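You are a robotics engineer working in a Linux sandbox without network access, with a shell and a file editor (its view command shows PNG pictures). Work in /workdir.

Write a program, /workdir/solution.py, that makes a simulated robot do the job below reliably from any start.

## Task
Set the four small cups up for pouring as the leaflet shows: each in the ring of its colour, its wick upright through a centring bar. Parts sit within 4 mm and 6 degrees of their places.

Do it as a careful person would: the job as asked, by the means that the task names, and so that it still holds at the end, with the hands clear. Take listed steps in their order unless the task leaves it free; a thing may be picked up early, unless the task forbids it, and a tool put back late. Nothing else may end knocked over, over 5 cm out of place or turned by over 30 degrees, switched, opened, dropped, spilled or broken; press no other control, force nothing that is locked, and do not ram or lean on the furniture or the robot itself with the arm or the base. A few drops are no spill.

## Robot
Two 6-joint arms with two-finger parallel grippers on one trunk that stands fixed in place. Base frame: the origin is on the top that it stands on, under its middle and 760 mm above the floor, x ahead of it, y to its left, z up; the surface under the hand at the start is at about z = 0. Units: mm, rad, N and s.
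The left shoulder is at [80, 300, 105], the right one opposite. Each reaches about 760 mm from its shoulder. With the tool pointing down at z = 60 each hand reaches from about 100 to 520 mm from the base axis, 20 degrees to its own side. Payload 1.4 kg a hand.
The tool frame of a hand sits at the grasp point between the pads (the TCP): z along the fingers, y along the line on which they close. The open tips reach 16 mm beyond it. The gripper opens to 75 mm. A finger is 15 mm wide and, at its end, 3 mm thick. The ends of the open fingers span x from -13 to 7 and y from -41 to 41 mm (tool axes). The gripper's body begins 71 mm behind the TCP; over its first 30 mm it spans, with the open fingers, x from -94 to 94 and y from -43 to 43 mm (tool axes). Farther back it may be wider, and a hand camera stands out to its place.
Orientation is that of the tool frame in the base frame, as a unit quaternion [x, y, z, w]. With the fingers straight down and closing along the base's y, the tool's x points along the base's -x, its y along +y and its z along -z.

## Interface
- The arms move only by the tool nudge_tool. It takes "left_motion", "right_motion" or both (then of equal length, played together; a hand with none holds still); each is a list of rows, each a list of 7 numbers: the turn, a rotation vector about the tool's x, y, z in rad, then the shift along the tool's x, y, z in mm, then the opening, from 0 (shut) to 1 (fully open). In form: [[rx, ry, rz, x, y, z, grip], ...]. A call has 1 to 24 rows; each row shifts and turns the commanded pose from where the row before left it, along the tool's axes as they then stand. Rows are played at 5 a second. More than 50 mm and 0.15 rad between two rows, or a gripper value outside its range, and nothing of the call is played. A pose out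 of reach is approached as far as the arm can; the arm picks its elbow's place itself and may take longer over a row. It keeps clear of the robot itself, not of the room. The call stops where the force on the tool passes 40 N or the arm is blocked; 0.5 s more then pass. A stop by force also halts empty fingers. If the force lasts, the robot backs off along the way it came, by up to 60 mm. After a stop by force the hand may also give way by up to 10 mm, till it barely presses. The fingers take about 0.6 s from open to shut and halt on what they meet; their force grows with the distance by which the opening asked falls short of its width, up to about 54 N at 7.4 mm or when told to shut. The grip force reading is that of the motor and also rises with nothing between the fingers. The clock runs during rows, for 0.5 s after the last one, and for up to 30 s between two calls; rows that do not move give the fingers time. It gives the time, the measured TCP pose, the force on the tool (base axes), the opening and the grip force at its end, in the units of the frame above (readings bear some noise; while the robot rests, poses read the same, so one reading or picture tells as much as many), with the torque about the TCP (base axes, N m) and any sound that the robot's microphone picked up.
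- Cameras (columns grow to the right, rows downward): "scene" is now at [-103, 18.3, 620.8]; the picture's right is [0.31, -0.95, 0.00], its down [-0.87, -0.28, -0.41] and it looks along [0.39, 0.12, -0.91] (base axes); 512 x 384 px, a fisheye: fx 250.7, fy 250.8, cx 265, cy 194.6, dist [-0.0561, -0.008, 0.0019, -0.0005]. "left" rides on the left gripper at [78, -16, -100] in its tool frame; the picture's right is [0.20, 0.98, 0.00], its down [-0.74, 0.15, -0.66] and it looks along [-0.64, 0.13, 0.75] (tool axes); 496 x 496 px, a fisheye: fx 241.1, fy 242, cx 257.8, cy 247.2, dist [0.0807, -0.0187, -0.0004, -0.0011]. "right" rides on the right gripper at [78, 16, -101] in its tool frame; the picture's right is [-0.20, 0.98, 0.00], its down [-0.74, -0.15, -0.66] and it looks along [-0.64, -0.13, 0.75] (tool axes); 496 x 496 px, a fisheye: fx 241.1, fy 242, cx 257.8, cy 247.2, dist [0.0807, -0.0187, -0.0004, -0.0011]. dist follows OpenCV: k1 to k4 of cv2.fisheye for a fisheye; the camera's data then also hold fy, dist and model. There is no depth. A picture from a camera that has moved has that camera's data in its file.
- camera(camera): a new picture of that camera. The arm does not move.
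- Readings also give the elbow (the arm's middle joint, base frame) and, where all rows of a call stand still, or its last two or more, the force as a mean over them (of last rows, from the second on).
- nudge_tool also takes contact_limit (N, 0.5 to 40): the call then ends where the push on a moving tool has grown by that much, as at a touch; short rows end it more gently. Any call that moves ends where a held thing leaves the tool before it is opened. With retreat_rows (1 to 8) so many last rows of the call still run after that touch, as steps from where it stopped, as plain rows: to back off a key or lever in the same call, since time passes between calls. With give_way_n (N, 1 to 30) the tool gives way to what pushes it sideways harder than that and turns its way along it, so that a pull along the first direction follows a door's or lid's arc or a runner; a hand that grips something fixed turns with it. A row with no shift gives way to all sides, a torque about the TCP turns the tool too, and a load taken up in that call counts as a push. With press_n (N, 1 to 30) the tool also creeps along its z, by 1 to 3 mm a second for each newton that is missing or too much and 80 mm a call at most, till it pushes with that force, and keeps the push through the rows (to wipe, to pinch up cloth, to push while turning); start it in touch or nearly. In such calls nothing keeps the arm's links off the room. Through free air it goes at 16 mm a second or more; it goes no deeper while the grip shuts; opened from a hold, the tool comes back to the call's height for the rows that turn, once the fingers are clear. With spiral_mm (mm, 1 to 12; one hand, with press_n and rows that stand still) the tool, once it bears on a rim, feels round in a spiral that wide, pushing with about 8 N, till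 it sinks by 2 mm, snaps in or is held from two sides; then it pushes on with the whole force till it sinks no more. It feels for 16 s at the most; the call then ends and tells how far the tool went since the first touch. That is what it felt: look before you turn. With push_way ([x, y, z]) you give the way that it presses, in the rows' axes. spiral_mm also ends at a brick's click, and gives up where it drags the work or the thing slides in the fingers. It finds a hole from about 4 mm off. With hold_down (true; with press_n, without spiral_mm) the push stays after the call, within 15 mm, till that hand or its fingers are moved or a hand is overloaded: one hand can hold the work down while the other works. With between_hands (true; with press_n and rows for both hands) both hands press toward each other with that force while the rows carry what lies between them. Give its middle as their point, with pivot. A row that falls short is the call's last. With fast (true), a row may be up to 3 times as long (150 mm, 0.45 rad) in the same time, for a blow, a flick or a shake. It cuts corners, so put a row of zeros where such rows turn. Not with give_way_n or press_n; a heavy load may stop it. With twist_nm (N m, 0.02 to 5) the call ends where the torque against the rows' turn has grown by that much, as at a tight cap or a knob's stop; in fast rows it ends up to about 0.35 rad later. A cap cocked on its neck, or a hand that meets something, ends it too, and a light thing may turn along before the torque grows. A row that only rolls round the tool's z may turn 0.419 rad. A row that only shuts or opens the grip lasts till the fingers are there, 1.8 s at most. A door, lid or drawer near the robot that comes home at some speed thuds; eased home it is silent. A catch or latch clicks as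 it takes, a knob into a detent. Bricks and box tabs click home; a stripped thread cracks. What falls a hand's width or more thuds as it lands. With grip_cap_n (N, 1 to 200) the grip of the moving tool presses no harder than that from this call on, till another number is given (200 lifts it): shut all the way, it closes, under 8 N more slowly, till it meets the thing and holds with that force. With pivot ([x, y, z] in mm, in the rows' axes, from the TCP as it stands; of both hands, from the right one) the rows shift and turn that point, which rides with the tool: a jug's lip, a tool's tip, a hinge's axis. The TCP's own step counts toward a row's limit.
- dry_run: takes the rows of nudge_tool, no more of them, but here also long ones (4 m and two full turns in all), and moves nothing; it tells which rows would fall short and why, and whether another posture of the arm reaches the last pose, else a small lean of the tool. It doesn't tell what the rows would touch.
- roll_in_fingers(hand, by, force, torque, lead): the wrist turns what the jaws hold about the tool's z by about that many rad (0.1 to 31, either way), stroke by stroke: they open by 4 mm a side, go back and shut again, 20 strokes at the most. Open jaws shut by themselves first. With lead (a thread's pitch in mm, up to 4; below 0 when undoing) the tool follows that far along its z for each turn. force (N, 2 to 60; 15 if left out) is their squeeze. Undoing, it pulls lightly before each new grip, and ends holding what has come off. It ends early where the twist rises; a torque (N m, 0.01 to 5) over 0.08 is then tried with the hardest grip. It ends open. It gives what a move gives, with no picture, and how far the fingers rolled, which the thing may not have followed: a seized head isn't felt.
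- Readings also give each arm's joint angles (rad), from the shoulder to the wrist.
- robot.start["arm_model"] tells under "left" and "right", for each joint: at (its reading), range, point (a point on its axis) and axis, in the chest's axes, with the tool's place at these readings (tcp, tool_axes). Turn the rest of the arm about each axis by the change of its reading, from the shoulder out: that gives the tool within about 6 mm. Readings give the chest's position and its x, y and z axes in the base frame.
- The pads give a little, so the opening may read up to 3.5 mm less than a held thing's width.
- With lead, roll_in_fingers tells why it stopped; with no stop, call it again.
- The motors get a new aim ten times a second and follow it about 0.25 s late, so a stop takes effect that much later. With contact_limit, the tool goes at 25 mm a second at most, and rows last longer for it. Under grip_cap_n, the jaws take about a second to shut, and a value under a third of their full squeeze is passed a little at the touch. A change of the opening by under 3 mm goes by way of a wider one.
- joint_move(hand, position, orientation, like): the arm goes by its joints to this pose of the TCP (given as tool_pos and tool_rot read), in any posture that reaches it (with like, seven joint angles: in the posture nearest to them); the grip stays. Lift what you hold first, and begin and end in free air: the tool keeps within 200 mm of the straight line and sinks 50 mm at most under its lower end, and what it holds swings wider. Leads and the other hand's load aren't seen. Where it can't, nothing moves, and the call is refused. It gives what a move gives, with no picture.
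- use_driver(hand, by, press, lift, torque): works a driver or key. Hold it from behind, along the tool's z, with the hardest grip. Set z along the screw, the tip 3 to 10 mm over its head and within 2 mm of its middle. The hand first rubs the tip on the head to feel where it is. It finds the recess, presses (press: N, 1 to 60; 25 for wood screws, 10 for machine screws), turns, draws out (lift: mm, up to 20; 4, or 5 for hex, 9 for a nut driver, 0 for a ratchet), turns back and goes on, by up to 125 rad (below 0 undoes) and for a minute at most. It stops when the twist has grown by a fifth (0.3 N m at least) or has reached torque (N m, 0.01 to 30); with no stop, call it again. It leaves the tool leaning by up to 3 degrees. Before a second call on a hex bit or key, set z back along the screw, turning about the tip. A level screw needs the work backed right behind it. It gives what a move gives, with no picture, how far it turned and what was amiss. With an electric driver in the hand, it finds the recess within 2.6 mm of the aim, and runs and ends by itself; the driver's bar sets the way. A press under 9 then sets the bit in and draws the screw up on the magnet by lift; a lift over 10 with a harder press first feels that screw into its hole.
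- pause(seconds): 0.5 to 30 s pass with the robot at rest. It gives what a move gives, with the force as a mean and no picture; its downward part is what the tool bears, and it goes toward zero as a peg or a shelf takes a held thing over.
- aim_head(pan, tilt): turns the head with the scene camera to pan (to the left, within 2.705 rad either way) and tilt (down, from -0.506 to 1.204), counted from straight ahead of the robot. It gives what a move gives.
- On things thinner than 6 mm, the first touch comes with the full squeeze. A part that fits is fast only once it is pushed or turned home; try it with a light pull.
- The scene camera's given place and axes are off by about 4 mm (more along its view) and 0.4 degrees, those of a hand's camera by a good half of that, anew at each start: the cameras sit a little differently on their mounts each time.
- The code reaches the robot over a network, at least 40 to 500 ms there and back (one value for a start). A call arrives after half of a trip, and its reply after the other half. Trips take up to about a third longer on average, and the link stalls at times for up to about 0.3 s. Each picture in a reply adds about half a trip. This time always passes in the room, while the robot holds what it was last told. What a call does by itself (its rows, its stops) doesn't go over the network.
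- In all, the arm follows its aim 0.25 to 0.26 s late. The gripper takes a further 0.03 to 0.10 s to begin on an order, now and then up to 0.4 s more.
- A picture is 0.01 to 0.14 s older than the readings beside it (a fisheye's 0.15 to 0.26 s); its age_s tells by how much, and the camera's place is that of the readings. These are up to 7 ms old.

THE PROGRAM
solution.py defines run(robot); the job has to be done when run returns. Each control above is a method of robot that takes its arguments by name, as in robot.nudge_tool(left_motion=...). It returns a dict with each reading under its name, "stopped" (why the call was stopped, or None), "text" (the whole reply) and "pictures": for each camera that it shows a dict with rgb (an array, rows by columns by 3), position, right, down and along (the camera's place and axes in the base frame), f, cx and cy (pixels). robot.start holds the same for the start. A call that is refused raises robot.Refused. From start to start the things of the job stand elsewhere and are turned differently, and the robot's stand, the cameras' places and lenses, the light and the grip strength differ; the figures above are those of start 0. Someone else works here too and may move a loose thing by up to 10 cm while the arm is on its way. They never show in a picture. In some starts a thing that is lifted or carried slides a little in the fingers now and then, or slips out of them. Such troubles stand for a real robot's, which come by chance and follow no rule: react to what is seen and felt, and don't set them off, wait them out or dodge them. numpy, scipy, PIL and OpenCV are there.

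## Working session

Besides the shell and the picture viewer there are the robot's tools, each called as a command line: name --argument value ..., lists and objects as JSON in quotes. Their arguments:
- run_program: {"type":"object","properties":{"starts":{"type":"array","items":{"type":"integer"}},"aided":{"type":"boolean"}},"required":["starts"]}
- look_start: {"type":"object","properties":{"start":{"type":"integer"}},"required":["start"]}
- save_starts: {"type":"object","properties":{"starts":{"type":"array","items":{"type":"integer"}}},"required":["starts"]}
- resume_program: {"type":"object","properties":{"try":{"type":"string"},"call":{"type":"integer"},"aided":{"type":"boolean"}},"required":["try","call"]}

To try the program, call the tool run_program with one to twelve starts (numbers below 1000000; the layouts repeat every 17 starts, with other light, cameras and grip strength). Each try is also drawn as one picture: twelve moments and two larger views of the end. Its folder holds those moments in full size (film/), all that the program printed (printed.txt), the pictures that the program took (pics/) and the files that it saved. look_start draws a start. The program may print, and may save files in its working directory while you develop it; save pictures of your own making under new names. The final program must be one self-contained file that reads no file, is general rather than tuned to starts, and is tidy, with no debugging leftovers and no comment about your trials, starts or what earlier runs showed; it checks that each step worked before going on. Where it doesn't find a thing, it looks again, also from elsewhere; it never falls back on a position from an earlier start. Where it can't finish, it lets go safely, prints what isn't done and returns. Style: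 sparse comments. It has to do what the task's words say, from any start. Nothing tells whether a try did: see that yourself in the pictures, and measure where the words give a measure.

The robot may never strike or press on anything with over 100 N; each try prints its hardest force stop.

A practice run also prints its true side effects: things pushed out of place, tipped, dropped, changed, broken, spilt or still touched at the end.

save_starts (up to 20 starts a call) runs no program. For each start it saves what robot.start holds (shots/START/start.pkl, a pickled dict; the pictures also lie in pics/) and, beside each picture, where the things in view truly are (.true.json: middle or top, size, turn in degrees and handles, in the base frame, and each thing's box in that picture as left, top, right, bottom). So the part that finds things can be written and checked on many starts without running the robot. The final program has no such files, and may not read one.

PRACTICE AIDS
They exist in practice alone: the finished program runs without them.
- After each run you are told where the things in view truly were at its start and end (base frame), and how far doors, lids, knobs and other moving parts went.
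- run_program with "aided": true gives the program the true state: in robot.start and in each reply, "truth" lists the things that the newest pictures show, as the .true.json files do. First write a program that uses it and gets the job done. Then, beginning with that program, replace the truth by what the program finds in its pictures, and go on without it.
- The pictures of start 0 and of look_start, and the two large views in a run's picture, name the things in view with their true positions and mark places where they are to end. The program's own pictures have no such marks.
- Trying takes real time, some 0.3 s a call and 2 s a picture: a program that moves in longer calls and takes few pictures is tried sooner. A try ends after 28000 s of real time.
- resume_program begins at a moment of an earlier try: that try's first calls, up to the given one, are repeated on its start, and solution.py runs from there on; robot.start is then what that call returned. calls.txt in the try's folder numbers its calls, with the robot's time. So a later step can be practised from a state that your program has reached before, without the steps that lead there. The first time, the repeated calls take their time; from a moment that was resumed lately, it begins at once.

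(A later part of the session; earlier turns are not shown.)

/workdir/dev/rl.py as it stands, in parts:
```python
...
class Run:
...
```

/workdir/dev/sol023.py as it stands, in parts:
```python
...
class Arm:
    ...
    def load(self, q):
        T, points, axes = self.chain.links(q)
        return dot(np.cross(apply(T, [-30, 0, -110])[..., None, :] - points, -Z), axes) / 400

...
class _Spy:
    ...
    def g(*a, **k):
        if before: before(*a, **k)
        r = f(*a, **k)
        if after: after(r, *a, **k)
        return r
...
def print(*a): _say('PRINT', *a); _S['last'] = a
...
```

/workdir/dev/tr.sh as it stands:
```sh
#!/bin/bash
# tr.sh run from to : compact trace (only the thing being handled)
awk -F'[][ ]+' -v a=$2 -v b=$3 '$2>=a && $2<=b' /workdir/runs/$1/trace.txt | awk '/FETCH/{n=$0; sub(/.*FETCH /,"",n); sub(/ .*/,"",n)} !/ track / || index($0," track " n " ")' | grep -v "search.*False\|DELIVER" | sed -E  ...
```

```bash
cd /workdir/dev; ./tr.sh 023_start195 68 100 200; timeout 100 python x59.py 023_start195 left 72 86 'small casting cup'; cat x59.py; cat rl.py | head -80
```

```text
[68 188] aimed [1.1 -0.3 0.7]
[69 190] grip 53 w 74.8 f 0.0
[71 194] grip 75 w 74.8 f 0.1
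[72 194] jig True sup 0.73 seen 0.81 at [249.7 107.8 28.2] tilt 0 yaw -74 | err [0.7 2.8 0.2] tt 0
[72 194] judge pink cup True pink 1 in jig [0.5 0.9 -0.3] sup 0.71 seen 1.00
[72 194] => ring pink in jig [47.3 -46. -18.3]
[72 194] FETCH blue cup -> blue left c0.1 [163.3 447. 57.5] lean 1 j6 90 j7 2 m0.19 at [164.8 449.6 41.5] tilt 1 yaw 163 | err [-9.2 2.6 1.5] tt 0
[74 202] level -1.0 sup 0.82 seen 0.59
[74 202] track blue cup True sup 0.73 seen 1.00 at [163. 449.9 40.9] tilt 0 yaw 163 | err [-11. 2.9 0.9] tt 0
[76 205] level -1.3 sup 0.82 seen 0.48
[76 205] track blue cup True sup 0.76 seen 1.00 at [163.9 450. 40.5] tilt 1 yaw 163 | err [-10.1 3. 0.5] tt 0
[76 205] approached left c0.1 [162.4 447.3 56.5] lean 1 j6 91 j7 2 m0.19
[77 208] aimed [1. -0.8 0.3]
[79 212] aimed [-0.5 -0.4 -0.9]
[80 217] grip 0 w 44.8 f 9.9
[81 219] !! TEXT heard: crack
[82 219] feel sup 0.76 0.76 w 41.2 seat [-2.5 -0.2 47.2] z [-0. -0.9 -100. ] at [165.1 449.3 81.3] tilt 1 yaw 57 | err [-9.9 2.3 1.3] tt 0
[84 226] feel sup 0.61 0.59 w 41.2 seat [-2.7 -0.3 47.1] z [0.3 -0.8 -100. ] at [307.4 77.1 119.7] tilt 1 yaw -44 | err [0.4 4.1 -0.3] tt 1
[84 226] jig True sup 0.71 seen 0.70 at [249.1 107.5 27.3] tilt 1 yaw -74 | err [0.1 2.5 -0.7] tt 0
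[86 229] feel sup 0.64 0.64 w 41.2 seat [-2.4 -0.3 46.8] z [0.2 -0.9 -100. ] at [308.3 75.3 67.5] tilt 1 yaw -44 | err [0.3 4.3 -0.5] tt 0
[86 229] jig True sup 0.68 seen 0.65 at [249.2 107.4 27.3] tilt 1 yaw -74 | err [0.2 2.4 -0.7] tt 0
[86 229] approached left c0.1 [306.4 77.1 55.4] lean 1 j6 90 j7 -1 m0.36 final=True
[90 237] aimed [-1. -0.4 2.4]
[94 244] aimed [-1.4 0.3 0.9]
[95 246] grip 45 w 74.8 f 0.0
[97 250] grip 75 w 74.8 f 0.1
[98 250] jig True sup 0.72 seen 0.63 at [248.7 108.1 27.2] tilt 1 yaw -74 | err [-0.3 3.1 -0.8] tt 0
[98 250] track blue cup True sup 0.40 seen 1.00 at [307.4 73.4 38.4] tilt 0 yaw -73 | err [0.4 2.4 -2.6] tt 0
[98 250] judge blue cup True blue 1 in jig [2.4 -0.4 -0.8] sup 0.40 seen 1.00
[98 250] => ring blue in jig [49.9 47. -18.8]
[98 250] FETCH green cup -> green left c0.2 [389.6 354.3 54.1] lean 1 j6 91 j7 31 m0.39 at [391.7 356.5 38.1] tilt 1 yaw -76 | err [-11.3 7.5 -1.9] tt 0
[100 256] level -2.7 sup 0.83 seen 0.68
[100 256] track green cup True sup 0.76 seen 1.00 at [397.1 357.3 37.5] tilt 0 yaw -76 | err [-5.9 8.3 -2.5] tt 0
73 24 tool [164.9 446.9 150.3] jaw slant 1 lean 2 w 74.8 F [3. 3. 3.] | ([174.0, 447.0, 40.0], 11.0, 0)
75 6 tool [167.8 449.6  99.9] jaw slant 0 lean 2 w 74.8 F [ 1. -1.  2.] | ([174.0, 447.0, 40.0], 11.0, 0)
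77 3 tool [171.2 447.4  98.6] jaw slant 0 lean 1 w 74.8 F [-1.  0.  2.] | ([174.0, 447.0, 40.0], 11.0, 0)
78 9 tool [168.3 448.4  56.8] jaw slant 0 lean 1 w 74.8 F [ 2. -1.  2.] | ([174.0, 447.0, 40.0], 11.0, 0)
79 3 tool [169.8 448.7  56.4] jaw slant 0 lean 1 w 74.8 F [-3. -2. -2.] | ([174.0, 447.0, 40.0], 11.0, 0)
80 7 tool [170.3 449.1  56.8] jaw slant 0 lean 1 w 44.8 F [-2. -1. -1.] | ([174.0, 447.0, 40.0], 11.0, 0)
81 8 tool [170.7 448.3  98.4] jaw slant 0 lean 1 w 41.2 F [-0. -0. -2.] | ([175.0, 447.0, 80.0], 11.0, 0)
83 24 tool [302.9  69.5 136.7] jaw slant -2 lean 2 w 41.2 F [-4.  4. -3.] | ([307.0, 73.0, 120.0], -89.0, 1)
85 6 tool [304.6  67.   83.8] jaw slant -1 lean 2 w 41.2 F [ 1. -1.  3.] | ([308.0, 71.0, 68.0], -89.0, 1)
"""truth of the thing nearest the busy tool, call by call"""
from rl import *
r=Run(sys.argv[1]); hand=sys.argv[2]; a,b=map(int,sys.argv[3:5]); name=sys.argv[5] if len(sys.argv)>5 else 'wick centring bar'
for n,(c,k,rep) in enumerate(r.calls,1):
    if not a<=n<=b or c!='nudge_tool': continue
    T=toolT(rep,hand); xs=[x for x in rep.get('truth') or [] if x['name']==name]
    x=min(xs,key=lambda x:np.linalg.norm(np.array(x['centre'])-T[:3,3])) if xs else None
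    print(n,len(k[hand+'_motion']),'tool',T[:3,3].round(1),'jaw slant',round(90-angle(T[:3,1],Z)),'lean',round(angle(T[:3,2],-Z)),'w',rep[hand+'_width'],'F',np.round(rep[hand+'_ft_force']),'|',x and (x['centre'],x['yaw'],x['tilt']))
from util import *
import os
class Run:
    def __init__(s,name):
        s.dir=glob.glob(f'/workdir/runs/{name}')[0]; s.L=pickle.load(open(s.dir+'/log.pkl','rb'))
        s.calls=s.L['calls']; s.looks={l['n']:l for l in s.L['looks']}; s.start=s.L['start']
        s.files=dict(zip([i+1 for i,c in enumerate(s.calls) if c[0]=='camera'],sorted(glob.glob(s.dir+'/pics/*.png'))[3:]))
    def pic(s,n):
        name,k,r=s.calls[n-1]; c=k['camera']; p=dict(r['pictures'][c])
        p['rgb']=cv2.imread(s.files[n])[...,::-1].copy(); return p
    def views(s,n):
        l=s.looks[n]
        if l['hand']=='scene':
            v=View(s.pic(n),l['T']); R=type('R',(),dict(start=s.start))
            return v,v.without([P for h,q in zip(HANDS,l['joints']) for P in Arm(R,h).outline(q)])
        v=View(s.pic(n),l['tool']@l['mount'])
        return v,v.without([apply(l['tool'],P) for P in hand_parts(l['hand'],l['width'])[:4]],3)
    def world(s,n):
        l=s.looks[n] if n else s.L['end']; W=World([Chain(s.start,h).base for h in HANDS]); W.jig.T=l['jig']; W.floor=l.get('floor',l['boards'][0][2,3]-9)
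        for T in l['boards']: b=Board(); b.T=T.copy(); W.boards.append(b)
        for t,x in zip(W.loose,l['loose']): t.T,t.sure,t.ring=x[:3]
        W.held=None if l['held'] is None else W.loose[l['held']]
        W.clutter=np.float32(s.L['clutter'])*15; W.depth=CELL*cv2.distanceTransform(np.uint8(W.clutter>0),cv2.DIST_L2,3)
        return W
    def state(s,n):
        '''world right after look n, and the arms'''
        nxt=min([m for m in s.looks if m>n],default=0); W=s.world(nxt); R=type('R',(),dict(start=s.start)); arms=[Arm(R,h) for h in HANDS]; arms[0].other,arms[1].other=arms[1],arms[0]
        for a in arms:
            own=[x for x in s.looks.values() if x['hand']==a.hand]; a.errors,a.mount=own[-1]['errors'],own[-1]['mount']
            x=[x for x in own if x['n']<=n][-1]; a.reading,a.command,a.width=x['reading'],x['command'],x['width']
        return W,arms,(s.looks[nxt] if nxt else s.L['end'])['seat']
    def img(s,n):
        im=s.pic(n)['rgb']; return label(np.ascontiguousarray(im[::-1,::-1] if im.shape[0]==496 else im),str(n),20)
if __name__=='__main__':
    r=Run(sys.argv[1]); ns=list(map(int,sys.argv[2:])); mont([r.img(n) for n in ns],min(len(ns),3),'/workdir/dev/m.png',1 if len(ns)<7 else .8)
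```

```bash
cd /workdir/dev; cat > x80.py <<'EOF'
"""cup grips: width and force after the grip and in the following calls"""
from rl import *
for d in sorted(glob.glob('/workdir/runs/'+sys.argv[1])):
    try: r=Run(d.split('/')[-1])
    except Exception as e: continue
    out=[]
    for n,(c,k,rep) in enumerate(r.calls,1):
        if c=='nudge_tool' and k.get('grip_cap_n') is not None and k['grip_cap_n']<8:
            h='left' if 'left_motion' in k else 'right'
            seq=[(rep[h+'_width'],rep[h+'_gripper_force'])]
            for c2,k2,rep2 in r.calls[n:n+12]:
                if c2=='nudge_tool' and h+'_motion' in k2:
                    if k2[h+'_motion'][-1][6]>0: break
                    seq.append((rep2[h+'_width'],rep2[h+'_gripper_force']))
            crack=any('crack' in (x[2].get('text') or '') for x in r.calls[n-1:n+12])
            out.append(f"   {n} {h[0]} cap {k['grip_cap_n']} "+' '.join(f'{w}/{f}' for w,f in seq[:3]+seq[-1:])+(' CRACK' if crack else ''))
    print(d.split('/')[-1]); print('\n'.join(out))
EOF
timeout 500 python x80.py '023*'; timeout 500 python x80.py '021*' | head -80
```

```text
023_start184
   64 l cap 2.5 50.6/1.4 50.6/1.8 50.6/1.8 50.6/2.1
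   93 l cap 2.5 48.3/3.2 48.3/3.5 48.3/2.3 48.3/2.9
   123 l cap 2.5 50.7/2.3 50.7/2.1 50.7/2.6 50.7/1.9
   144 l cap 2.5 50.5/1.9 50.5/2.1 50.5/1.5 50.5/2.0
   166 l cap 2.5 50.3/2.1 50.3/1.6 50.3/1.5 50.3/2.2
023_start186
   66 l cap 2.5 48.0/2.4 48.3/2.3 48.3/2.8 48.3/2.9
   91 l cap 2.5 50.6/1.7 50.6/1.2 50.6/0.8 50.6/1.7
   114 l cap 2.5 46.8/3.4 46.8/2.6 47.0/3.0 46.7/2.6
   144 l cap 2.5 46.1/4.1 46.2/4.2 46.2/3.9 46.2/4.4
   191 l cap 2.5 44.4/2.8 44.4/3.1 27.5/0.1 0.1/40.1
   209 l cap 2.5 45.3/4.8 45.3/4.3 45.3/3.7 45.3/4.6
   236 r cap 2.5 48.3/2.5 48.3/2.7 48.3/2.9 43.8/5.1
023_start187
   60 l cap 2.5 48.9/3.1 48.9/3.7 48.9/3.4 48.9/3.9
   81 l cap 2.5 49.5/2.4 49.5/2.3 49.5/2.0 49.5/2.2
   108 l cap 2.5 50.7/2.4 50.7/2.3 50.7/1.9 50.9/2.0
   153 l cap 2.5 50.8/2.0 50.7/2.1 50.7/2.3 50.7/1.9
   175 l cap 2.5 46.2/4.6 46.1/4.8 46.1/4.8 46.6/5.4
023_start190
   66 l cap 2.5 50.3/1.3 50.3/0.8 50.2/1.5 49.0/2.1
   89 l cap 2.5 52.2/2.2 52.2/2.5 52.2/2.5 52.2/2.0
   109 l cap 2.5 49.7/3.1 49.7/3.0 49.7/2.1 49.7/2.3
   138 l cap 2.5 50.5/2.2 50.5/1.8 50.5/2.3 50.5/1.9
   160 l cap 2.5 50.7/2.0 50.7/2.0 50.7/1.7 50.7/1.2
023_start193
   59 l cap 2.5 50.5/2.4 50.3/2.0 50.3/2.2 50.3/2.0
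   83 r cap 2.5 49.0/3.2 49.0/3.7 49.0/3.6 49.0/4.3
   106 r cap 2.5 49.4/2.6 49.4/2.6 49.4/2.3 49.4/1.9
   131 l cap 2.5 49.9/1.9 49.9/2.2 49.9/2.2 45.4/4.2
   161 l cap 2.5 50.7/2.2 50.7/2.0 50.7/2.1 50.7/2.4
023_start195
   60 l cap 2.5 49.6/1.5 49.6/1.6 49.6/2.2 49.6/2.0
   80 l cap 2.5 44.8/9.9 41.2/5.7 41.2/5.9 41.2/6.6 CRACK
   105 l cap 2.5 50.6/1.7 50.6/2.2 50.6/2.1 50.6/1.8
   127 l cap 2.5 50.7/1.7 50.6/1.5 50.6/1.4 50.6/1.6
023_start198
   72 l cap 2.5 51.2/2.4 51.2/2.8 51.2/2.0 51.1/2.3
   103 l cap 2.5 49.7/2.9 49.9/2.3 49.9/2.9 49.9/2.8
   127 l cap 2.5 49.5/2.6 49.5/2.8 49.5/2.9 49.5/2.0
   149 l cap 2.5 50.4/1.6 46.8/10.9 45.8/5.8 45.8/5.8
   172 l cap 2.5 49.6/3.3 49.4/2.1 49.4/2.5 49.4/1.9
023_start203
   57 l cap 2.5 49.6/2.1 49.6/2.7 49.6/2.2 49.6/2.3
   82 l cap 2.5 45.0/5.4 45.0/5.8 45.0/5.3 45.0/5.9
   102 l cap 2.5 47.7/2.0 47.8/1.8 47.5/2.3 47.8/2.6
   124 l cap 2.5 46.5/4.1 46.5/4.7 46.5/4.0 46.0/4.2
   158 l cap 2.5 44.0/3.4 44.0/3.0 44.0/3.0 44.0/3.0
   212 r cap 2.5 47.9/2.0 47.9/2.4 47.9/2.7 47.9/2.8
021_start187
   55 l cap 2.5 51.0/2.3 51.0/2.4 51.0/2.9 51.0/2.0
   79 l cap 2.5 50.6/1.5 50.6/1.6 50.6/1.3 50.6/1.9
   113 l cap 2.5 50.4/2.1 50.4/2.2 50.4/1.9 50.4/1.7
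   133 l cap 2.5 48.2/2.8 48.3/3.1 47.9/3.7 47.9/2.9
   154 l cap 2.5 49.2/2.2 49.2/2.3 49.2/1.8 49.2/2.5
021_start188
   59 l cap 2.5 47.8/18.0 45.3/5.5 45.3/5.1 45.3/4.6
   82 l cap 2.5 45.3/5.4 45.3/5.5 45.2/4.5 45.7/5.2
   106 l cap 2.5 45.1/5.8 45.1/5.6 45.1/5.6 45.1/5.8
   127 l cap 2.5 50.5/2.0 50.5/2.6 50.5/2.0 50.5/1.6
021_start189
   59 l cap 2.5 50.7/2.2 50.7/1.9 50.6/3.1 50.9/2.6
   89 r cap 2.5 50.7/2.4 50.7/2.2 50.7/2.5 50.6/2.2
   113 l cap 2.5 50.1/2.3 50.1/1.9 50.1/1.8 50.1/1.8
   139 l cap 2.5 50.2/1.9 50.2/1.9 45.3/5.3 45.3/5.2
   163 l cap 2.5 46.2/4.4 46.2/4.2 46.2/4.1 46.2/4.3
021_start191
   63 l cap 2.5 48.2/4.0 48.2/3.8 48.2/4.1 48.2/4.0
   102 r cap 2.5 49.8/2.1 49.8/1.9 49.8/1.5 49.8/2.2
   134 l cap 2.5 46.3/3.5 46.3/4.5 46.3/4.5 46.3/4.2
   171 r cap 2.5 48.1/3.7 48.1/3.9 48.1/3.4 48.1/3.5
021_start192
   63 l cap 2.5 53.4/1.7 53.4/1.7 53.4/1.7 48.6/2.4
   85 l cap 2.5 49.2/2.0 49.2/2.4 49.2/2.3 49.0/1.9
   111 l cap 2.5 48.4/2.5 48.4/3.1 48.4/3.1 48.4/2.3
   141 l cap 2.5 50.3/1.3 46.2/4.8 46.2/4.3 46.2/4.5
021_start194
   56 r cap 2.5 50.4/2.1 50.4/2.5 50.4/1.8 50.4/2.3
   77 l cap 2.5 50.5/2.0 50.5/2.2 50.5/2.4 50.5/1.8
   109 r cap 2.5 50.2/2.0 50.2/1.8 50.2/2.1 50.5/2.2
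   133 r cap 2.5 46.8/3.5 46.8/3.1 46.8/3.5 47.1/3.7
021_start196
   56 r cap 2.5 44.8/4.7 45.3/5.1 45.3/6.0 45.3/5.2
   84 l cap 2.5 50.4/1.6 50.4/2.7 50.4/2.1 50.4/1.6
   112 r cap 2.5 50.5/2.1 50.2/1.7 50.2/1.7 50.2/1.8
   138 r cap 2.5 49.4/2.3 49.4/2.6 49.4/2.6 49.4/2.6
021_start197
   56 l cap 2.5 50.6/2.0 50.6/1.8 50.6/2.6 50.6/1.6
   78 l cap 2.5 49.0/2.0 49.2/2.6 49.2/2.4 49.0/2.2
   99 l cap 2.5 49.9/3.0 49.9/2.7 49.9/2.2 49.9/2.5
   120 l cap 2.5 50.3/2.8 50.3/2.1 50.3/2.1 50.3/2.5
021_start202
   63 l cap 2.5 50.6/2.3 50.6/2.0 50.6/1.7 50.6/1.8
   90 r cap 2.5 50.0/3.1 50.0/2.5 50.0/2.7 50.0/2.4
   115 r cap 2.5 49.5/2.6 49.5/2.5 49.5/2.3 49.5/2.5
   142 r cap 2.5 50.9/2.6 50.9/2.2 50.9/2.8 50.9/2.5
   168 l cap 2.5 50.6/1.8 50.6/2.0 45.4/5.0 45.4/4.6
   207 r cap 2.5 49.7/2.5 49.7/2.7 48.4/3.7 48.1/3.8
021_start203
   54 l cap 2.5 49.5/2.2 49.5/1.8 49.5/2.1 49.5/1.7
   80 l cap 2.5 50.5/2.0 50.5/2.0 50.5/1.9 50.5/1.7
   105 l cap 2.5 47.8/1.8 47.8/1.3 47.8/1.6 47.8/2.1
   127 l cap 2.5 50.4/1.4 50.4/2.2 50.4/1.5 50.5/1.4
   162 l cap 2.5 43.9/2.6 44.2/3.1 43.8/2.7 43.8/3.3
   193 l cap 2.5 50.8/2.2 50.8/2.7 50.8/2.5 50.8/2.7
```

```bash
cd /workdir; ls runs | sed 's/_start.*//' | uniq -c
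```

```text
      1 002
      1 003
      1 004
      1 005
      2 006
     12 007
      4 008
      6 009
      1 010
      6 011
      4 012
     12 013
      4 014
      4 015
      8 016
     12 017
      3 018
     12 019
     12 020
     10 021
      1 022
      8 023
```

```bash
cd /workdir/dev; cat exp16.py | head -90; ls ../runs/016_start*/ | head -20; head -60 ../runs/016_start*/printed.txt | cut -c1-200 | head -120
```

```text
import pickle
def run(robot):
    job = Job(robot); job.survey(); job.calibrate(); w = job.world; job.explore(w.cups)
    off = int(abs(robot.start['left_tool_pos'][2]) * 10 + abs(robot.start['right_tool_pos'][2]) * 10) % 5; out = []
    class Done(Exception): pass
    real = Arm.grip
    for k, cup in enumerate(w.cups):
        mode = (k + off) % 5
        def grip(arm, *openings, **o):
            if 'grip_cap_n' not in o: return real(arm, *openings, **o)
            dia = openings[0] + 10.5; res = []; h = arm.hand; T0 = arm.tool
            def call(rows, **o):
                r = robot.nudge_tool(**{h + '_motion': rows}, **o); arm.read(r)
                if r['stopped']: arm.command = arm.reading
                cyc.append((r[h + '_width'], r[h + '_gripper_force'], r['stopped'], 'crack' in r['text'], r['time_s'])); return r['stopped']
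            up = spin(inv(T0), Z); t = 0 if mode < 4 else (dia - 7) / 75
            for i in range(40):
                cyc = []; res.append(cyc)
                s = call([[0] * 6 + [t]] * (7 if mode < 3 else 1), grip_cap_n=[4, 5.5, 2.5, 4, 200][mode])
                if not s: s = call([[0, 0, 0, *(up * d), t] for d in [4, 4, 4, 4, 3, -3, 3, -3, 3, -3, 3, -3, 3, -3, 3, -3, 3, -3, -4, -4, -4, -4]])
                if s:
                    arm.opening = t * 75
                    try: arm.move((arm.line(T0), 8))
                    except Setback: pass
                call([[0] * 6 + [1.0]] * 2); arm.opening = FULL
                if any(c[3] for c in cyc): break
                if s or i % 5 == 4:
                    try: arm.aim(T0, 8 * Z, 1.5)
                    except Setback: pass
            out.append((mode, angle(cup.T[:3, 2], Z), dia, res)); raise Done
        Arm.grip = grip
        try:
            p = Planner(w, job.arms, cup, cup.colour); job.fetch(p, p.pick())
        except Done: job.withdraw(job.busy, 60)
        except Setback as e: print(e)
        pickle.dump(out, open('out.pkl', 'wb'))
../runs/016_start1/:
calls.txt
film.png
out.pkl
printed.txt
solution.py

../runs/016_start14/:
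calls.txt
film.png
out.pkl
printed.txt
solution.py

../runs/016_start2/:
calls.txt
film.png
out.pkl
printed.txt
solution.py
==> ../runs/016_start1/printed.txt <==

==> ../runs/016_start14/printed.txt <==

==> ../runs/016_start2/printed.txt <==

==> ../runs/016_start3/printed.txt <==

==> ../runs/016_start5/printed.txt <==

==> ../runs/016_start7/printed.txt <==
the right arm fell short

==> ../runs/016_start8/printed.txt <==

==> ../runs/016_start9/printed.txt <==
```

```bash
cd /workdir/dev; grep -l crack ../runs/0{17,19,20,21,22,23}*/trace.txt; timeout 550 python x80.py '0[12][07]*' > /tmp/g.txt; grep -c cap /tmp/g.txt; grep -B3 CRACK /tmp/g.txt; python - <<'EOF'
import re,numpy as np
rows=[l.split() for l in open('/tmp/g.txt') if ' cap ' in l]
import collections
print(collections.Counter(r[3] for r in rows))
w=[min(float(x.split('/')[0]) for x in r[4:] if '/' in x and float(x.split('/')[0])>35) for r in rows if r[3]=='2.5' and float(r[4].split('/')[0])>35]
print(np.histogram(w,np.arange(38,56)))
EOF
```

```text
../runs/020_start172/trace.txt
../runs/021_start203/trace.txt
../runs/023_start195/trace.txt
120
Counter({'2.5': 120})
(array([ 0,  0,  0,  0,  0,  1,  4, 11,  8, 14,  7, 22, 50,  2,  0,  0,  0]), array([38, 39, 40, 41, 42, 43, 44, 45, 46, 47, 48, 49, 50, 51, 52, 53, 54,
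       55]))grep: ../runs/022*/trace.txt: No such file or directory
```

```bash
cd /workdir/dev; grep -B6 -A3 crack ../runs/020_start172/trace.txt ../runs/021_start203/trace.txt | cut -c1-220; python - <<'EOF'
import pickle,glob,numpy as np
for f in sorted(glob.glob('/workdir/runs/016*/out.pkl')):
    for mode,tilt,dia,res in pickle.load(open(f,'rb')):
        if mode in (2,3,4):
            print(f.split('/')[-2],mode,round(tilt),round(dia),len(res),'crack' if any(c[3] for c in res[-1]) else '', ' '.join(f"{c[0][0]:.0f}>{c[-1][0]:.0f}"+('S' if any(x[2] for x in c) else '') for c in res))
EOF
```

```text
../runs/020_start172/trace.txt-[ 73   213]    track orange cup True sup 0.57 seen 1.00 at [165.4 325.2  40.3] tilt 1 yaw -93 | err [-7.6  4.2  0.3] true tilt 0 yaw -33.0
../runs/020_start172/trace.txt-[ 75   216]    feel sup 0.03 0.07 0.13 0.11 w 46.3 seat [48.2 -0.2  1.6] z [-100.     0.4    1.3] at [192.  401.6  56.6] tilt 83 yaw 175 | err [-22.    5.6 -43.4] true tilt 106 yaw 84.0
../runs/020_start172/trace.txt-[ 75   216]    level -2.9 sup 0.55 seen 0.27
../runs/020_start172/trace.txt-[ 75   216]    track orange cup True sup 0.63 seen 1.00 at [167.5 326.5  38.8] tilt 1 yaw -93 | err [-5.5  5.5 -1.2] true tilt 0 yaw -33.0
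../runs/020_start172/trace.txt-[ 75   216]   approached left c5.6 [196.2 431.4  35.8] lean 8 j6 98 j7 84 m0.45 final=False
../runs/020_start172/trace.txt-[ 79   223]    aimed [-0.3 -0.   0.3]
../runs/020_start172/trace.txt:[ 80   226] !! TEXT heard: crack
../runs/020_start172/trace.txt-[ 80   226] PRINT the pink cup has met something on its way down
../runs/020_start172/trace.txt-[ 80   226] RECOVER <run_path>.Setback: the pink cup has met something on its way down
../runs/020_start172/trace.txt-[ 81   228] DELIVER
--
../runs/021_start203/trace.txt-[486  1088]    jig True sup 0.54 seen 0.61 at [230.6 -18.3  27.3] tilt 0 yaw -79 | err [ 4.6 -0.3 -0.7] true tilt 0 yaw -79.0
../runs/021_start203/trace.txt-[488  1090]    feel sup 0.70 0.69 w 2.1 seat [ 7.8 -0.8 78.4] z [ -4.3   0.5 -99.9] at [286.8 -56.1 128.1] tilt 4 yaw 41 | err [ 2.8 -1.1 -0.9] true tilt 3 yaw -46.0
../runs/021_start203/trace.txt-[488  1090]    jig True sup 0.56 seen 0.63 at [229.8 -18.6  27.5] tilt 0 yaw -79 | err [ 3.8 -0.6 -0.5] true tilt 0 yaw -79.0
../runs/021_start203/trace.txt-[488  1090]    track bar2 True sup 0.64 seen 1.00 at [ 405.3 -243.7   12.1] tilt 0 yaw -128 | err [ 6.3 -0.7 -2.9] true tilt 0 yaw 52.0
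../runs/021_start203/trace.txt-[488  1090]   approached right c0.3 [288.6 -52.5  91.7] lean 2 j6 90 j7 5 m0.27 final=True
../runs/021_start203/trace.txt-[494  1098]    aimed [-0.1 -1.8 -3.3]
../runs/021_start203/trace.txt:[495  1102] !! TEXT heard: crack
../runs/021_start203/trace.txt-[501  1110]    aimed [-1.7 -3.8 -2.7]
../runs/021_start203/trace.txt-[502  1112]    grip 6 w 25.7 f 0.1
../runs/021_start203/trace.txt-[504  1116]    grip 75 w 75.1 f 0.2
016_start1 3 0 55 40  53>75 51>75 53>75 51>75 54>75 50>75 53>75 51>75 51>75 52>75 51>75 52>75 51>75 52>75 49>75 50>75 49>74 50>75 49>75 51>75 49>75 50>75 49>75 48>75 49>75 49>75 50>75 48>75 51>75 48>74 48>75 49>75 50>75 48>75 48>75 49>75 49>75 51>75 50>75 50>75
016_start1 4 0 55 40  48>75S 48>74S 48>75 51>75S 51>75S 50>74S 48>75S 50>75S 48>75S 50>74S 48>74S 50>75S 47>75S 51>75S 49>75S 51>75S 47>75S 47>75S 49>75S 50>75S 48>75S 51>75S 50>75S 50>75S 51>75S 47>75S 51>75S 51>75S 51>75S 49>75S 49>75S 47>75S 50>75S 48>75S 50>75S 47>75S 49>75S 51>75S 51>75S 47>75S
016_start14 2 1 55 40  51>75 46>75 48>74 47>75 48>75 46>75 47>75 46>75 47>75 47>75 47>75 48>75 46>75 48>75 43>75 48>75 46>75 48>74 47>75 48>74 46>75 48>75 43>75 44>75 47>75 48>74 49>75 50>75 50>75 48>74 45>75 48>75 45>75 50>75 47>75 48>75 48>75 51>75 44>75 44>75
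016_start14 3 84 54 40  51>75 52>75 52>74 53>75 52>75 52>75 51>75 52>74 51>75 52>75 49>75 51>75 52>75 51>75 51>75 51>75 51>75 51>75 51>75 50>75 51>75 50>75 52>75 49>75 52>75 51>75 52>75 51>75 52>75 52>75 51>75 51>75 52>75 51>75 51>75 50>75 50>75 51>75 52>75 52>75
016_start14 4 82 54 40  50>75S 50>75S 50>75S 51>75S 48>75S 46>75S 47>75 47>75 47>75 47>75 47>75 47>75 47>75 47>74 47>75 47>75 47>75 47>75 47>75 47>75 47>75 47>75 47>75 47>75 47>75 47>75 47>75 47>75 47>75 47>75 47>75 47>75 47>75 47>75 47>75 47>75 47>75 47>75 47>75 47>75
016_start2 3 0 55 40  52>75 49>75 50>75 52>75 49>75 52>75 51>75 51>75 51>75 52>75 52>75 50>75 51>75 50>75 49>75 52>75 52>75 52>75 52>75 53>75 52>75 52>75 49>75 50>74 50>75 50>75 50>75 52>75 51>75 50>75 49>75 46>75 48>75 46>75 49>75 49>75 47>75 49>75 47>75 49>75
016_start2 4 1 55 1 crack 48>75S
016_start3 4 0 55 2 crack 47>75S 48>75S
016_start3 2 1 55 40  50>75 50>75 51>74 49>75 50>75 50>75 50>74 48>75 48>75 48>75 50>75 50>75 50>75 48>74 47>75 50>75 48>75 50>75 50>75 50>75 46>75 49>75 51>75 50>74 49>75 47>75 50>75 51>75 50>75 50>74 50>75 51>75 50>75 50>75 50>75 48>75 50>75 49>75 54>75 54>75
016_start5 3 0 55 17 crack 50>75 50>75 49>75 48>75 48>74 49>75 49>75 48>74 47>75 49>75 48>75 49>75 48>75 48>75 48>75 47>75 47>75
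016_start5 4 0 55 3 crack 48>75 50>75S 48>75S
016_start7 3 6 55 40  51>75 50>75 50>75 50>75 50>75 50>75 49>75 50>75 52>75 51>75 50>75 51>75 51>75 52>75 52>75 50>75 50>75 50>75 50>75 52>75 48>74 50>75 49>75 49>75 49>75 50>75 49>75 49>75 50>75 50>75 51>75 46>75 47>75 49>75 46>75 47>75 48>75 49>75 48>75 49>75
016_start7 4 82 54 40  48>75 48>75 48>75 48>75 47>75 47>75S 47>75 48>75 48>75 48>75S 48>74 47>75 47>74 48>75 48>74 48>75 48>75 48>74 48>75 48>74 48>75 48>74 48>74 48>74 47>74 48>75 48>75 48>75 48>75 48>75 48>74 48>74 47>74 48>74 48>75 47>74 47>74 47>74 47>75 48>75
016_start8 2 1 55 40  50>75 46>75 49>75 46>75 49>75 46>75 51>75 49>75 50>74 49>75 45>75 50>75 46>75 49>75 48>75 50>75 46>75 51>75 47>75 51>75 46>75 49>75 47>74 49>75 47>75 49>75 50>75 50>75 48>75 51>75 49>75 48>75 49>75 47>75 48>75 48>75 51>75 50>75 51>74 48>75
016_start8 3 1 55 40  51>75 0>75 0>75 0>75 0>75 0>75 0>75 0>75 0>75 0>75 0>75 0>75 0>75 0>75 0>74 0>75 0>75 0>75 0>75 0>75 0>75 0>75 0>75 0>75 0>75 0>74 0>74 0>75 0>75 0>75 0>75 0>75 0>75 0>75 0>75 0>75 0>75 0>75 0>74 0>75
016_start9 2 0 55 40  50>75 50>75 50>75 51>75 50>75 51>75 51>75 50>75 51>75 50>75 48>75 51>75 52>75 51>75 47>75 50>75 50>75 49>75 47>75 51>75 49>74 52>75 45>75 49>75 46>75 44>75 48>75 49>75 48>75 49>75 0>75 0>75 0>74 0>74 0>75 1>75 0>75 0>75 0>75 0>75
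016_start9 3 84 55 40  50>75 47>75 51>75 45>75 46>75 48>75 46>75 46>75 46>75 47>75 47>75 47>75 47>75 48>75 48>75 45>75 47>75 46>75 46>75 47>75 47>75 46>75 49>75 46>75 49>75 46>75 46>75 47>75 48>75 47>75 46>75 46>75 48>75 45>75 45>75 44>75 46>74 46>75 47>75 46>75
```

```bash
cd /workdir/dev; ./tr.sh 023_start203 146 236 230
```

```text
[146 396] PRINT no free way for the left arm
[146 396] RECOVER <run_path>.Setback: no free way for the left arm
[148 399] FETCH blue cup -> blue left c15.3 [147.2 305.5 23. ] lean 38 j6 102 j7 10 m0.04 at [140.9 307.1 22.1] tilt 85 yaw 172 | err [1.9 11.1 -2.9] tt 83
[151 420] level -2.0 sup 0.82 seen 0.50
[151 420] track blue cup True sup 0.82 seen 0.89 at [137.5 301.8 25.2] tilt 82 yaw 172 | err [-1.5 5.8 0.2] tt 83
[153 422] level -2.0 sup 0.82 seen 0.52
[153 422] track blue cup True sup 0.81 seen 0.92 at [137.6 301.2 25.2] tilt 81 yaw 172 | err [-1.4 5.2 0.2] tt 83
[153 422] approached left c14.3 [143.8 299.9 25.4] lean 34 j6 101 j7 11 m0.03
[154 424] aimed [-0.5 0.1 0. ]
[157 430] aimed [-1. -1. 1.7]
[158 434] grip 0 w 44.0 f 3.4
[160 437] feel sup 0.14 0.14 0.38 0.38 0.42 0.44 0.31 0.25 0.32 0.27 0.28 0.00 0.00 0.24 0.50 0.46 0.49 0.54 0.45 0.31 0.35 0.34 0.29 w 44.0 seat [-16.9 -1.5 -14. ] z [76.8 3. 64. ] at [153. 283.4 65.2] tilt 104 yaw -146 | err [-2
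[163 445] feel sup 0.15 0.15 0.45 0.44 0.46 0.44 0.34 0.15 0.12 0.14 0.19 0.14 0.31 0.23 0.48 0.48 0.48 0.47 0.42 0.25 0.16 0.19 0.24 w 44.0 seat [-4.4 -1.6 -23.7] z [42.7 0.8 90.4] at [261.8 208.9 109.9] tilt 107 yaw 51 | err [-0
[163 445] level -1.1 sup 0.83 seen 0.72
[165 448] feel sup 0.51 0.51 0.09 0.16 0.17 0.40 0.40 0.40 0.30 0.19 0.12 0.28 0.16 0.17 0.09 0.22 0.21 0.48 0.47 0.47 0.43 0.37 0.17 w 44.0 seat [-4.3 -1.8 -23.9] z [42. -1.1 90.7] at [247. 217.5 77.5] tilt 105 yaw 50 | err [-2. 
[165 448] level -0.7 sup 0.81 seen 0.74
[165 448] approached left c14.0 [240.2 210.9 45.6] lean 50 j6 134 j7 -55 m0.31
[171 456] aimed [-0.8 -0.1 -0.3]
[177 464] !! STOPPED stopped in row 1 (left hand): the arm was blocked (forearm on something outside); the commanded pose is now the measured one
[177 464] PRINT the left arm stopped: stopped in row 1 (left hand): the arm was blocked (forearm on something outside); the commanded pose is now the measured one
[177 464] RECOVER <run_path>.Setback: the left arm stopped: stopped in row 1 (left hand): the arm was blocked (forearm on something outside); the commanded pose is now the measured one
[180 467] feel sup 0.55 0.54 0.10 0.17 0.19 0.44 0.42 0.37 0.31 0.23 0.12 0.22 0.18 0.18 0.10 0.23 0.26 0.54 0.47 0.47 0.43 0.33 0.18 w 44.3 seat [-4.4 -2.1 -23.9] z [42.2 -0.7 90.7] at [252.4 212.2 82.4] tilt 106 yaw 31 | err [-0
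[183 478] feel sup 0.56 0.49 0.10 0.21 0.18 0.52 0.47 0.46 0.32 0.21 0.12 0.26 0.38 0.23 0.11 0.28 0.29 0.55 0.54 0.53 0.41 0.33 0.23 w 44.3 seat [-3.7 -2. -24.5] z [42.3 -0.3 90.6] at [350. 165.9 117.8] tilt 105 yaw -84 | err [2.
[183 478] level -4.3 sup 0.76 seen 0.45
[185 481] feel sup 0.58 0.59 w 44.3 seat [-3.6 -1.9 -24.6] z [42.7 0.7 90.4] at [350. 163.6 72.3] tilt 105 yaw -89 | err [0. 2.6 -2.7] tt 104
[185 481] level -4.3 sup 0.79 seen 0.59
[185 481] approached left c14.5 [350.8 173.5 41. ] lean 50 j6 40 j7 81 m0.48
[186 483] aimed [0.1 -0.5 -1.6]
[193 492] aimed [0.4 0.8 10.9]
[194 494] grip 48 w 74.6 f 0.0
[196 498] grip 75 w 74.7 f 0.1
[197 498] level -4.4 sup 0.73 seen 0.36
[197 498] track blue cup True sup 0.71 seen 1.00 at [354.4 169.1 30.1] tilt 84 yaw -90 | err [-1.6 2.1 -3.9] tt 84
[197 498] => ring None in jig [-189.1 165.7 -1.2]
[197 498] FETCH blue cup -> blue right c3.1 [354.5 150.8 29.9] lean 39 j6 67 j7 -31 m0.88 at [354.4 169.1 30.1] tilt 84 yaw -90 | err [-1.6 2.1 -3.9] tt 84
[203 516] level 0.3 sup 0.72 seen 0.96
[203 516] track blue cup True sup 0.54 seen 1.00 at [359. 173.4 29.7] tilt 82 yaw -88 | err [3. 6.4 -4.3] tt 84
[205 518] level 0.3 sup 0.65 seen 0.97
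[205 518] track blue cup True sup 0.54 seen 1.00 at [360. 172.3 30.2] tilt 81 yaw -90 | err [4. 5.3 -3.8] tt 84
[205 518] approached right c3.2 [359.8 154. 31. ] lean 36 j6 69 j7 -31 m0.75
[209 524] aimed [-1. -0.7 -1.3]
[211 528] aimed [-0.4 -0.9 -1.1]
[212 532] grip 0 w 47.9 f 2.0
[214 534] feel sup 0.61 0.61 w 47.9 seat [-38.1 -0.4 30.2] z [72.1 0.3 -69.3] at [360.9 171.6 92.5] tilt 82 yaw 87 | err [3.9 4.6 -1.5] tt 83
[217 543] feel sup 0.63 0.61 w 47.9 seat [-38.6 -0.8 28. ] z [74. 0.5 -67.2] at [282. -53.2 121.7] tilt 1 yaw -50 | err [-1. 0.8 -3.3] tt 2
[217 543] jig True sup 0.67 seen 0.49 at [227.3 -17.5 27.6] tilt 1 yaw -79 | err [1.3 0.5 -0.4] tt 0
[219 545] feel sup 0.66 0.59 w 47.9 seat [-38.6 -1.2 25.9] z [75.2 1.6 -65.9] at [283.7 -57.2 72.2] tilt 0 yaw -49 | err [-0.3 -0.2 -0.8] tt 2
[219 545] jig True sup 0.66 seen 0.57 at [227.3 -18.2 27.5] tilt 1 yaw -79 | err [1.3 -0.2 -0.5] tt 0
[219 545] approached right c2.0 [278.5 -51.1 55.5] lean 49 j6 44 j7 62 m0.37 final=True
[223 550] aimed [-0.5 0.2 -1.4]
[226 555] aimed [0.5 0.6 1.6]
[227 557] grip 52 w 75.2 f 0.1
[229 560] grip 75 w 75.2 f 0.0
[230 560] jig True sup 0.66 seen 0.57 at [227.7 -16.6 28. ] tilt 1 yaw -79 | err [1.7 1.4 0. ] tt 0
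[230 560] track blue cup True sup 0.68 seen 1.00 at [282.3 -53.7 41.3] tilt 0 yaw -79 | err [0.3 1.3 0.3] tt 0
[230 560] judge blue cup True blue 1 in jig [-0.5 -0.2 0.6] sup 0.68 seen 1.00
[230 560] => ring blue in jig [47. 46.5 -17.4]
[230 560] FETCH wick0 -> green right c0.3 [223.6 -343.5 90.4] lean 5 j6 91 j7 9 m0.20 at [222.6 -343.1 52. ] tilt 0 yaw -130 | err [2.6 4.9 0. ] tt 0
[232 564] level -1.7 sup 0.81 seen 0.69
[232 564] track wick0 True sup 0.71 seen 1.00 at [220.2 -351.4 50.1] tilt 1 yaw -126 | err [0.2 -3.4 -1.9] tt 0
[234 568] level -1.6 sup 0.80 seen 0.65
[234 568] track wick0 True sup 0.71 seen 1.00 at [219.5 -349.9 50.1] tilt 1 yaw -126 | err [-0.5 -1.9 -1.9] tt 0
[234 568] approached right c0.4 [220.8 -349.6 88.5] lean 5 j6 91 j7 4 m0.12
[235 570] aimed [-1.1 0.3 -0.5]
[236 572] aimed [0.3 0.1 -1.2]
```

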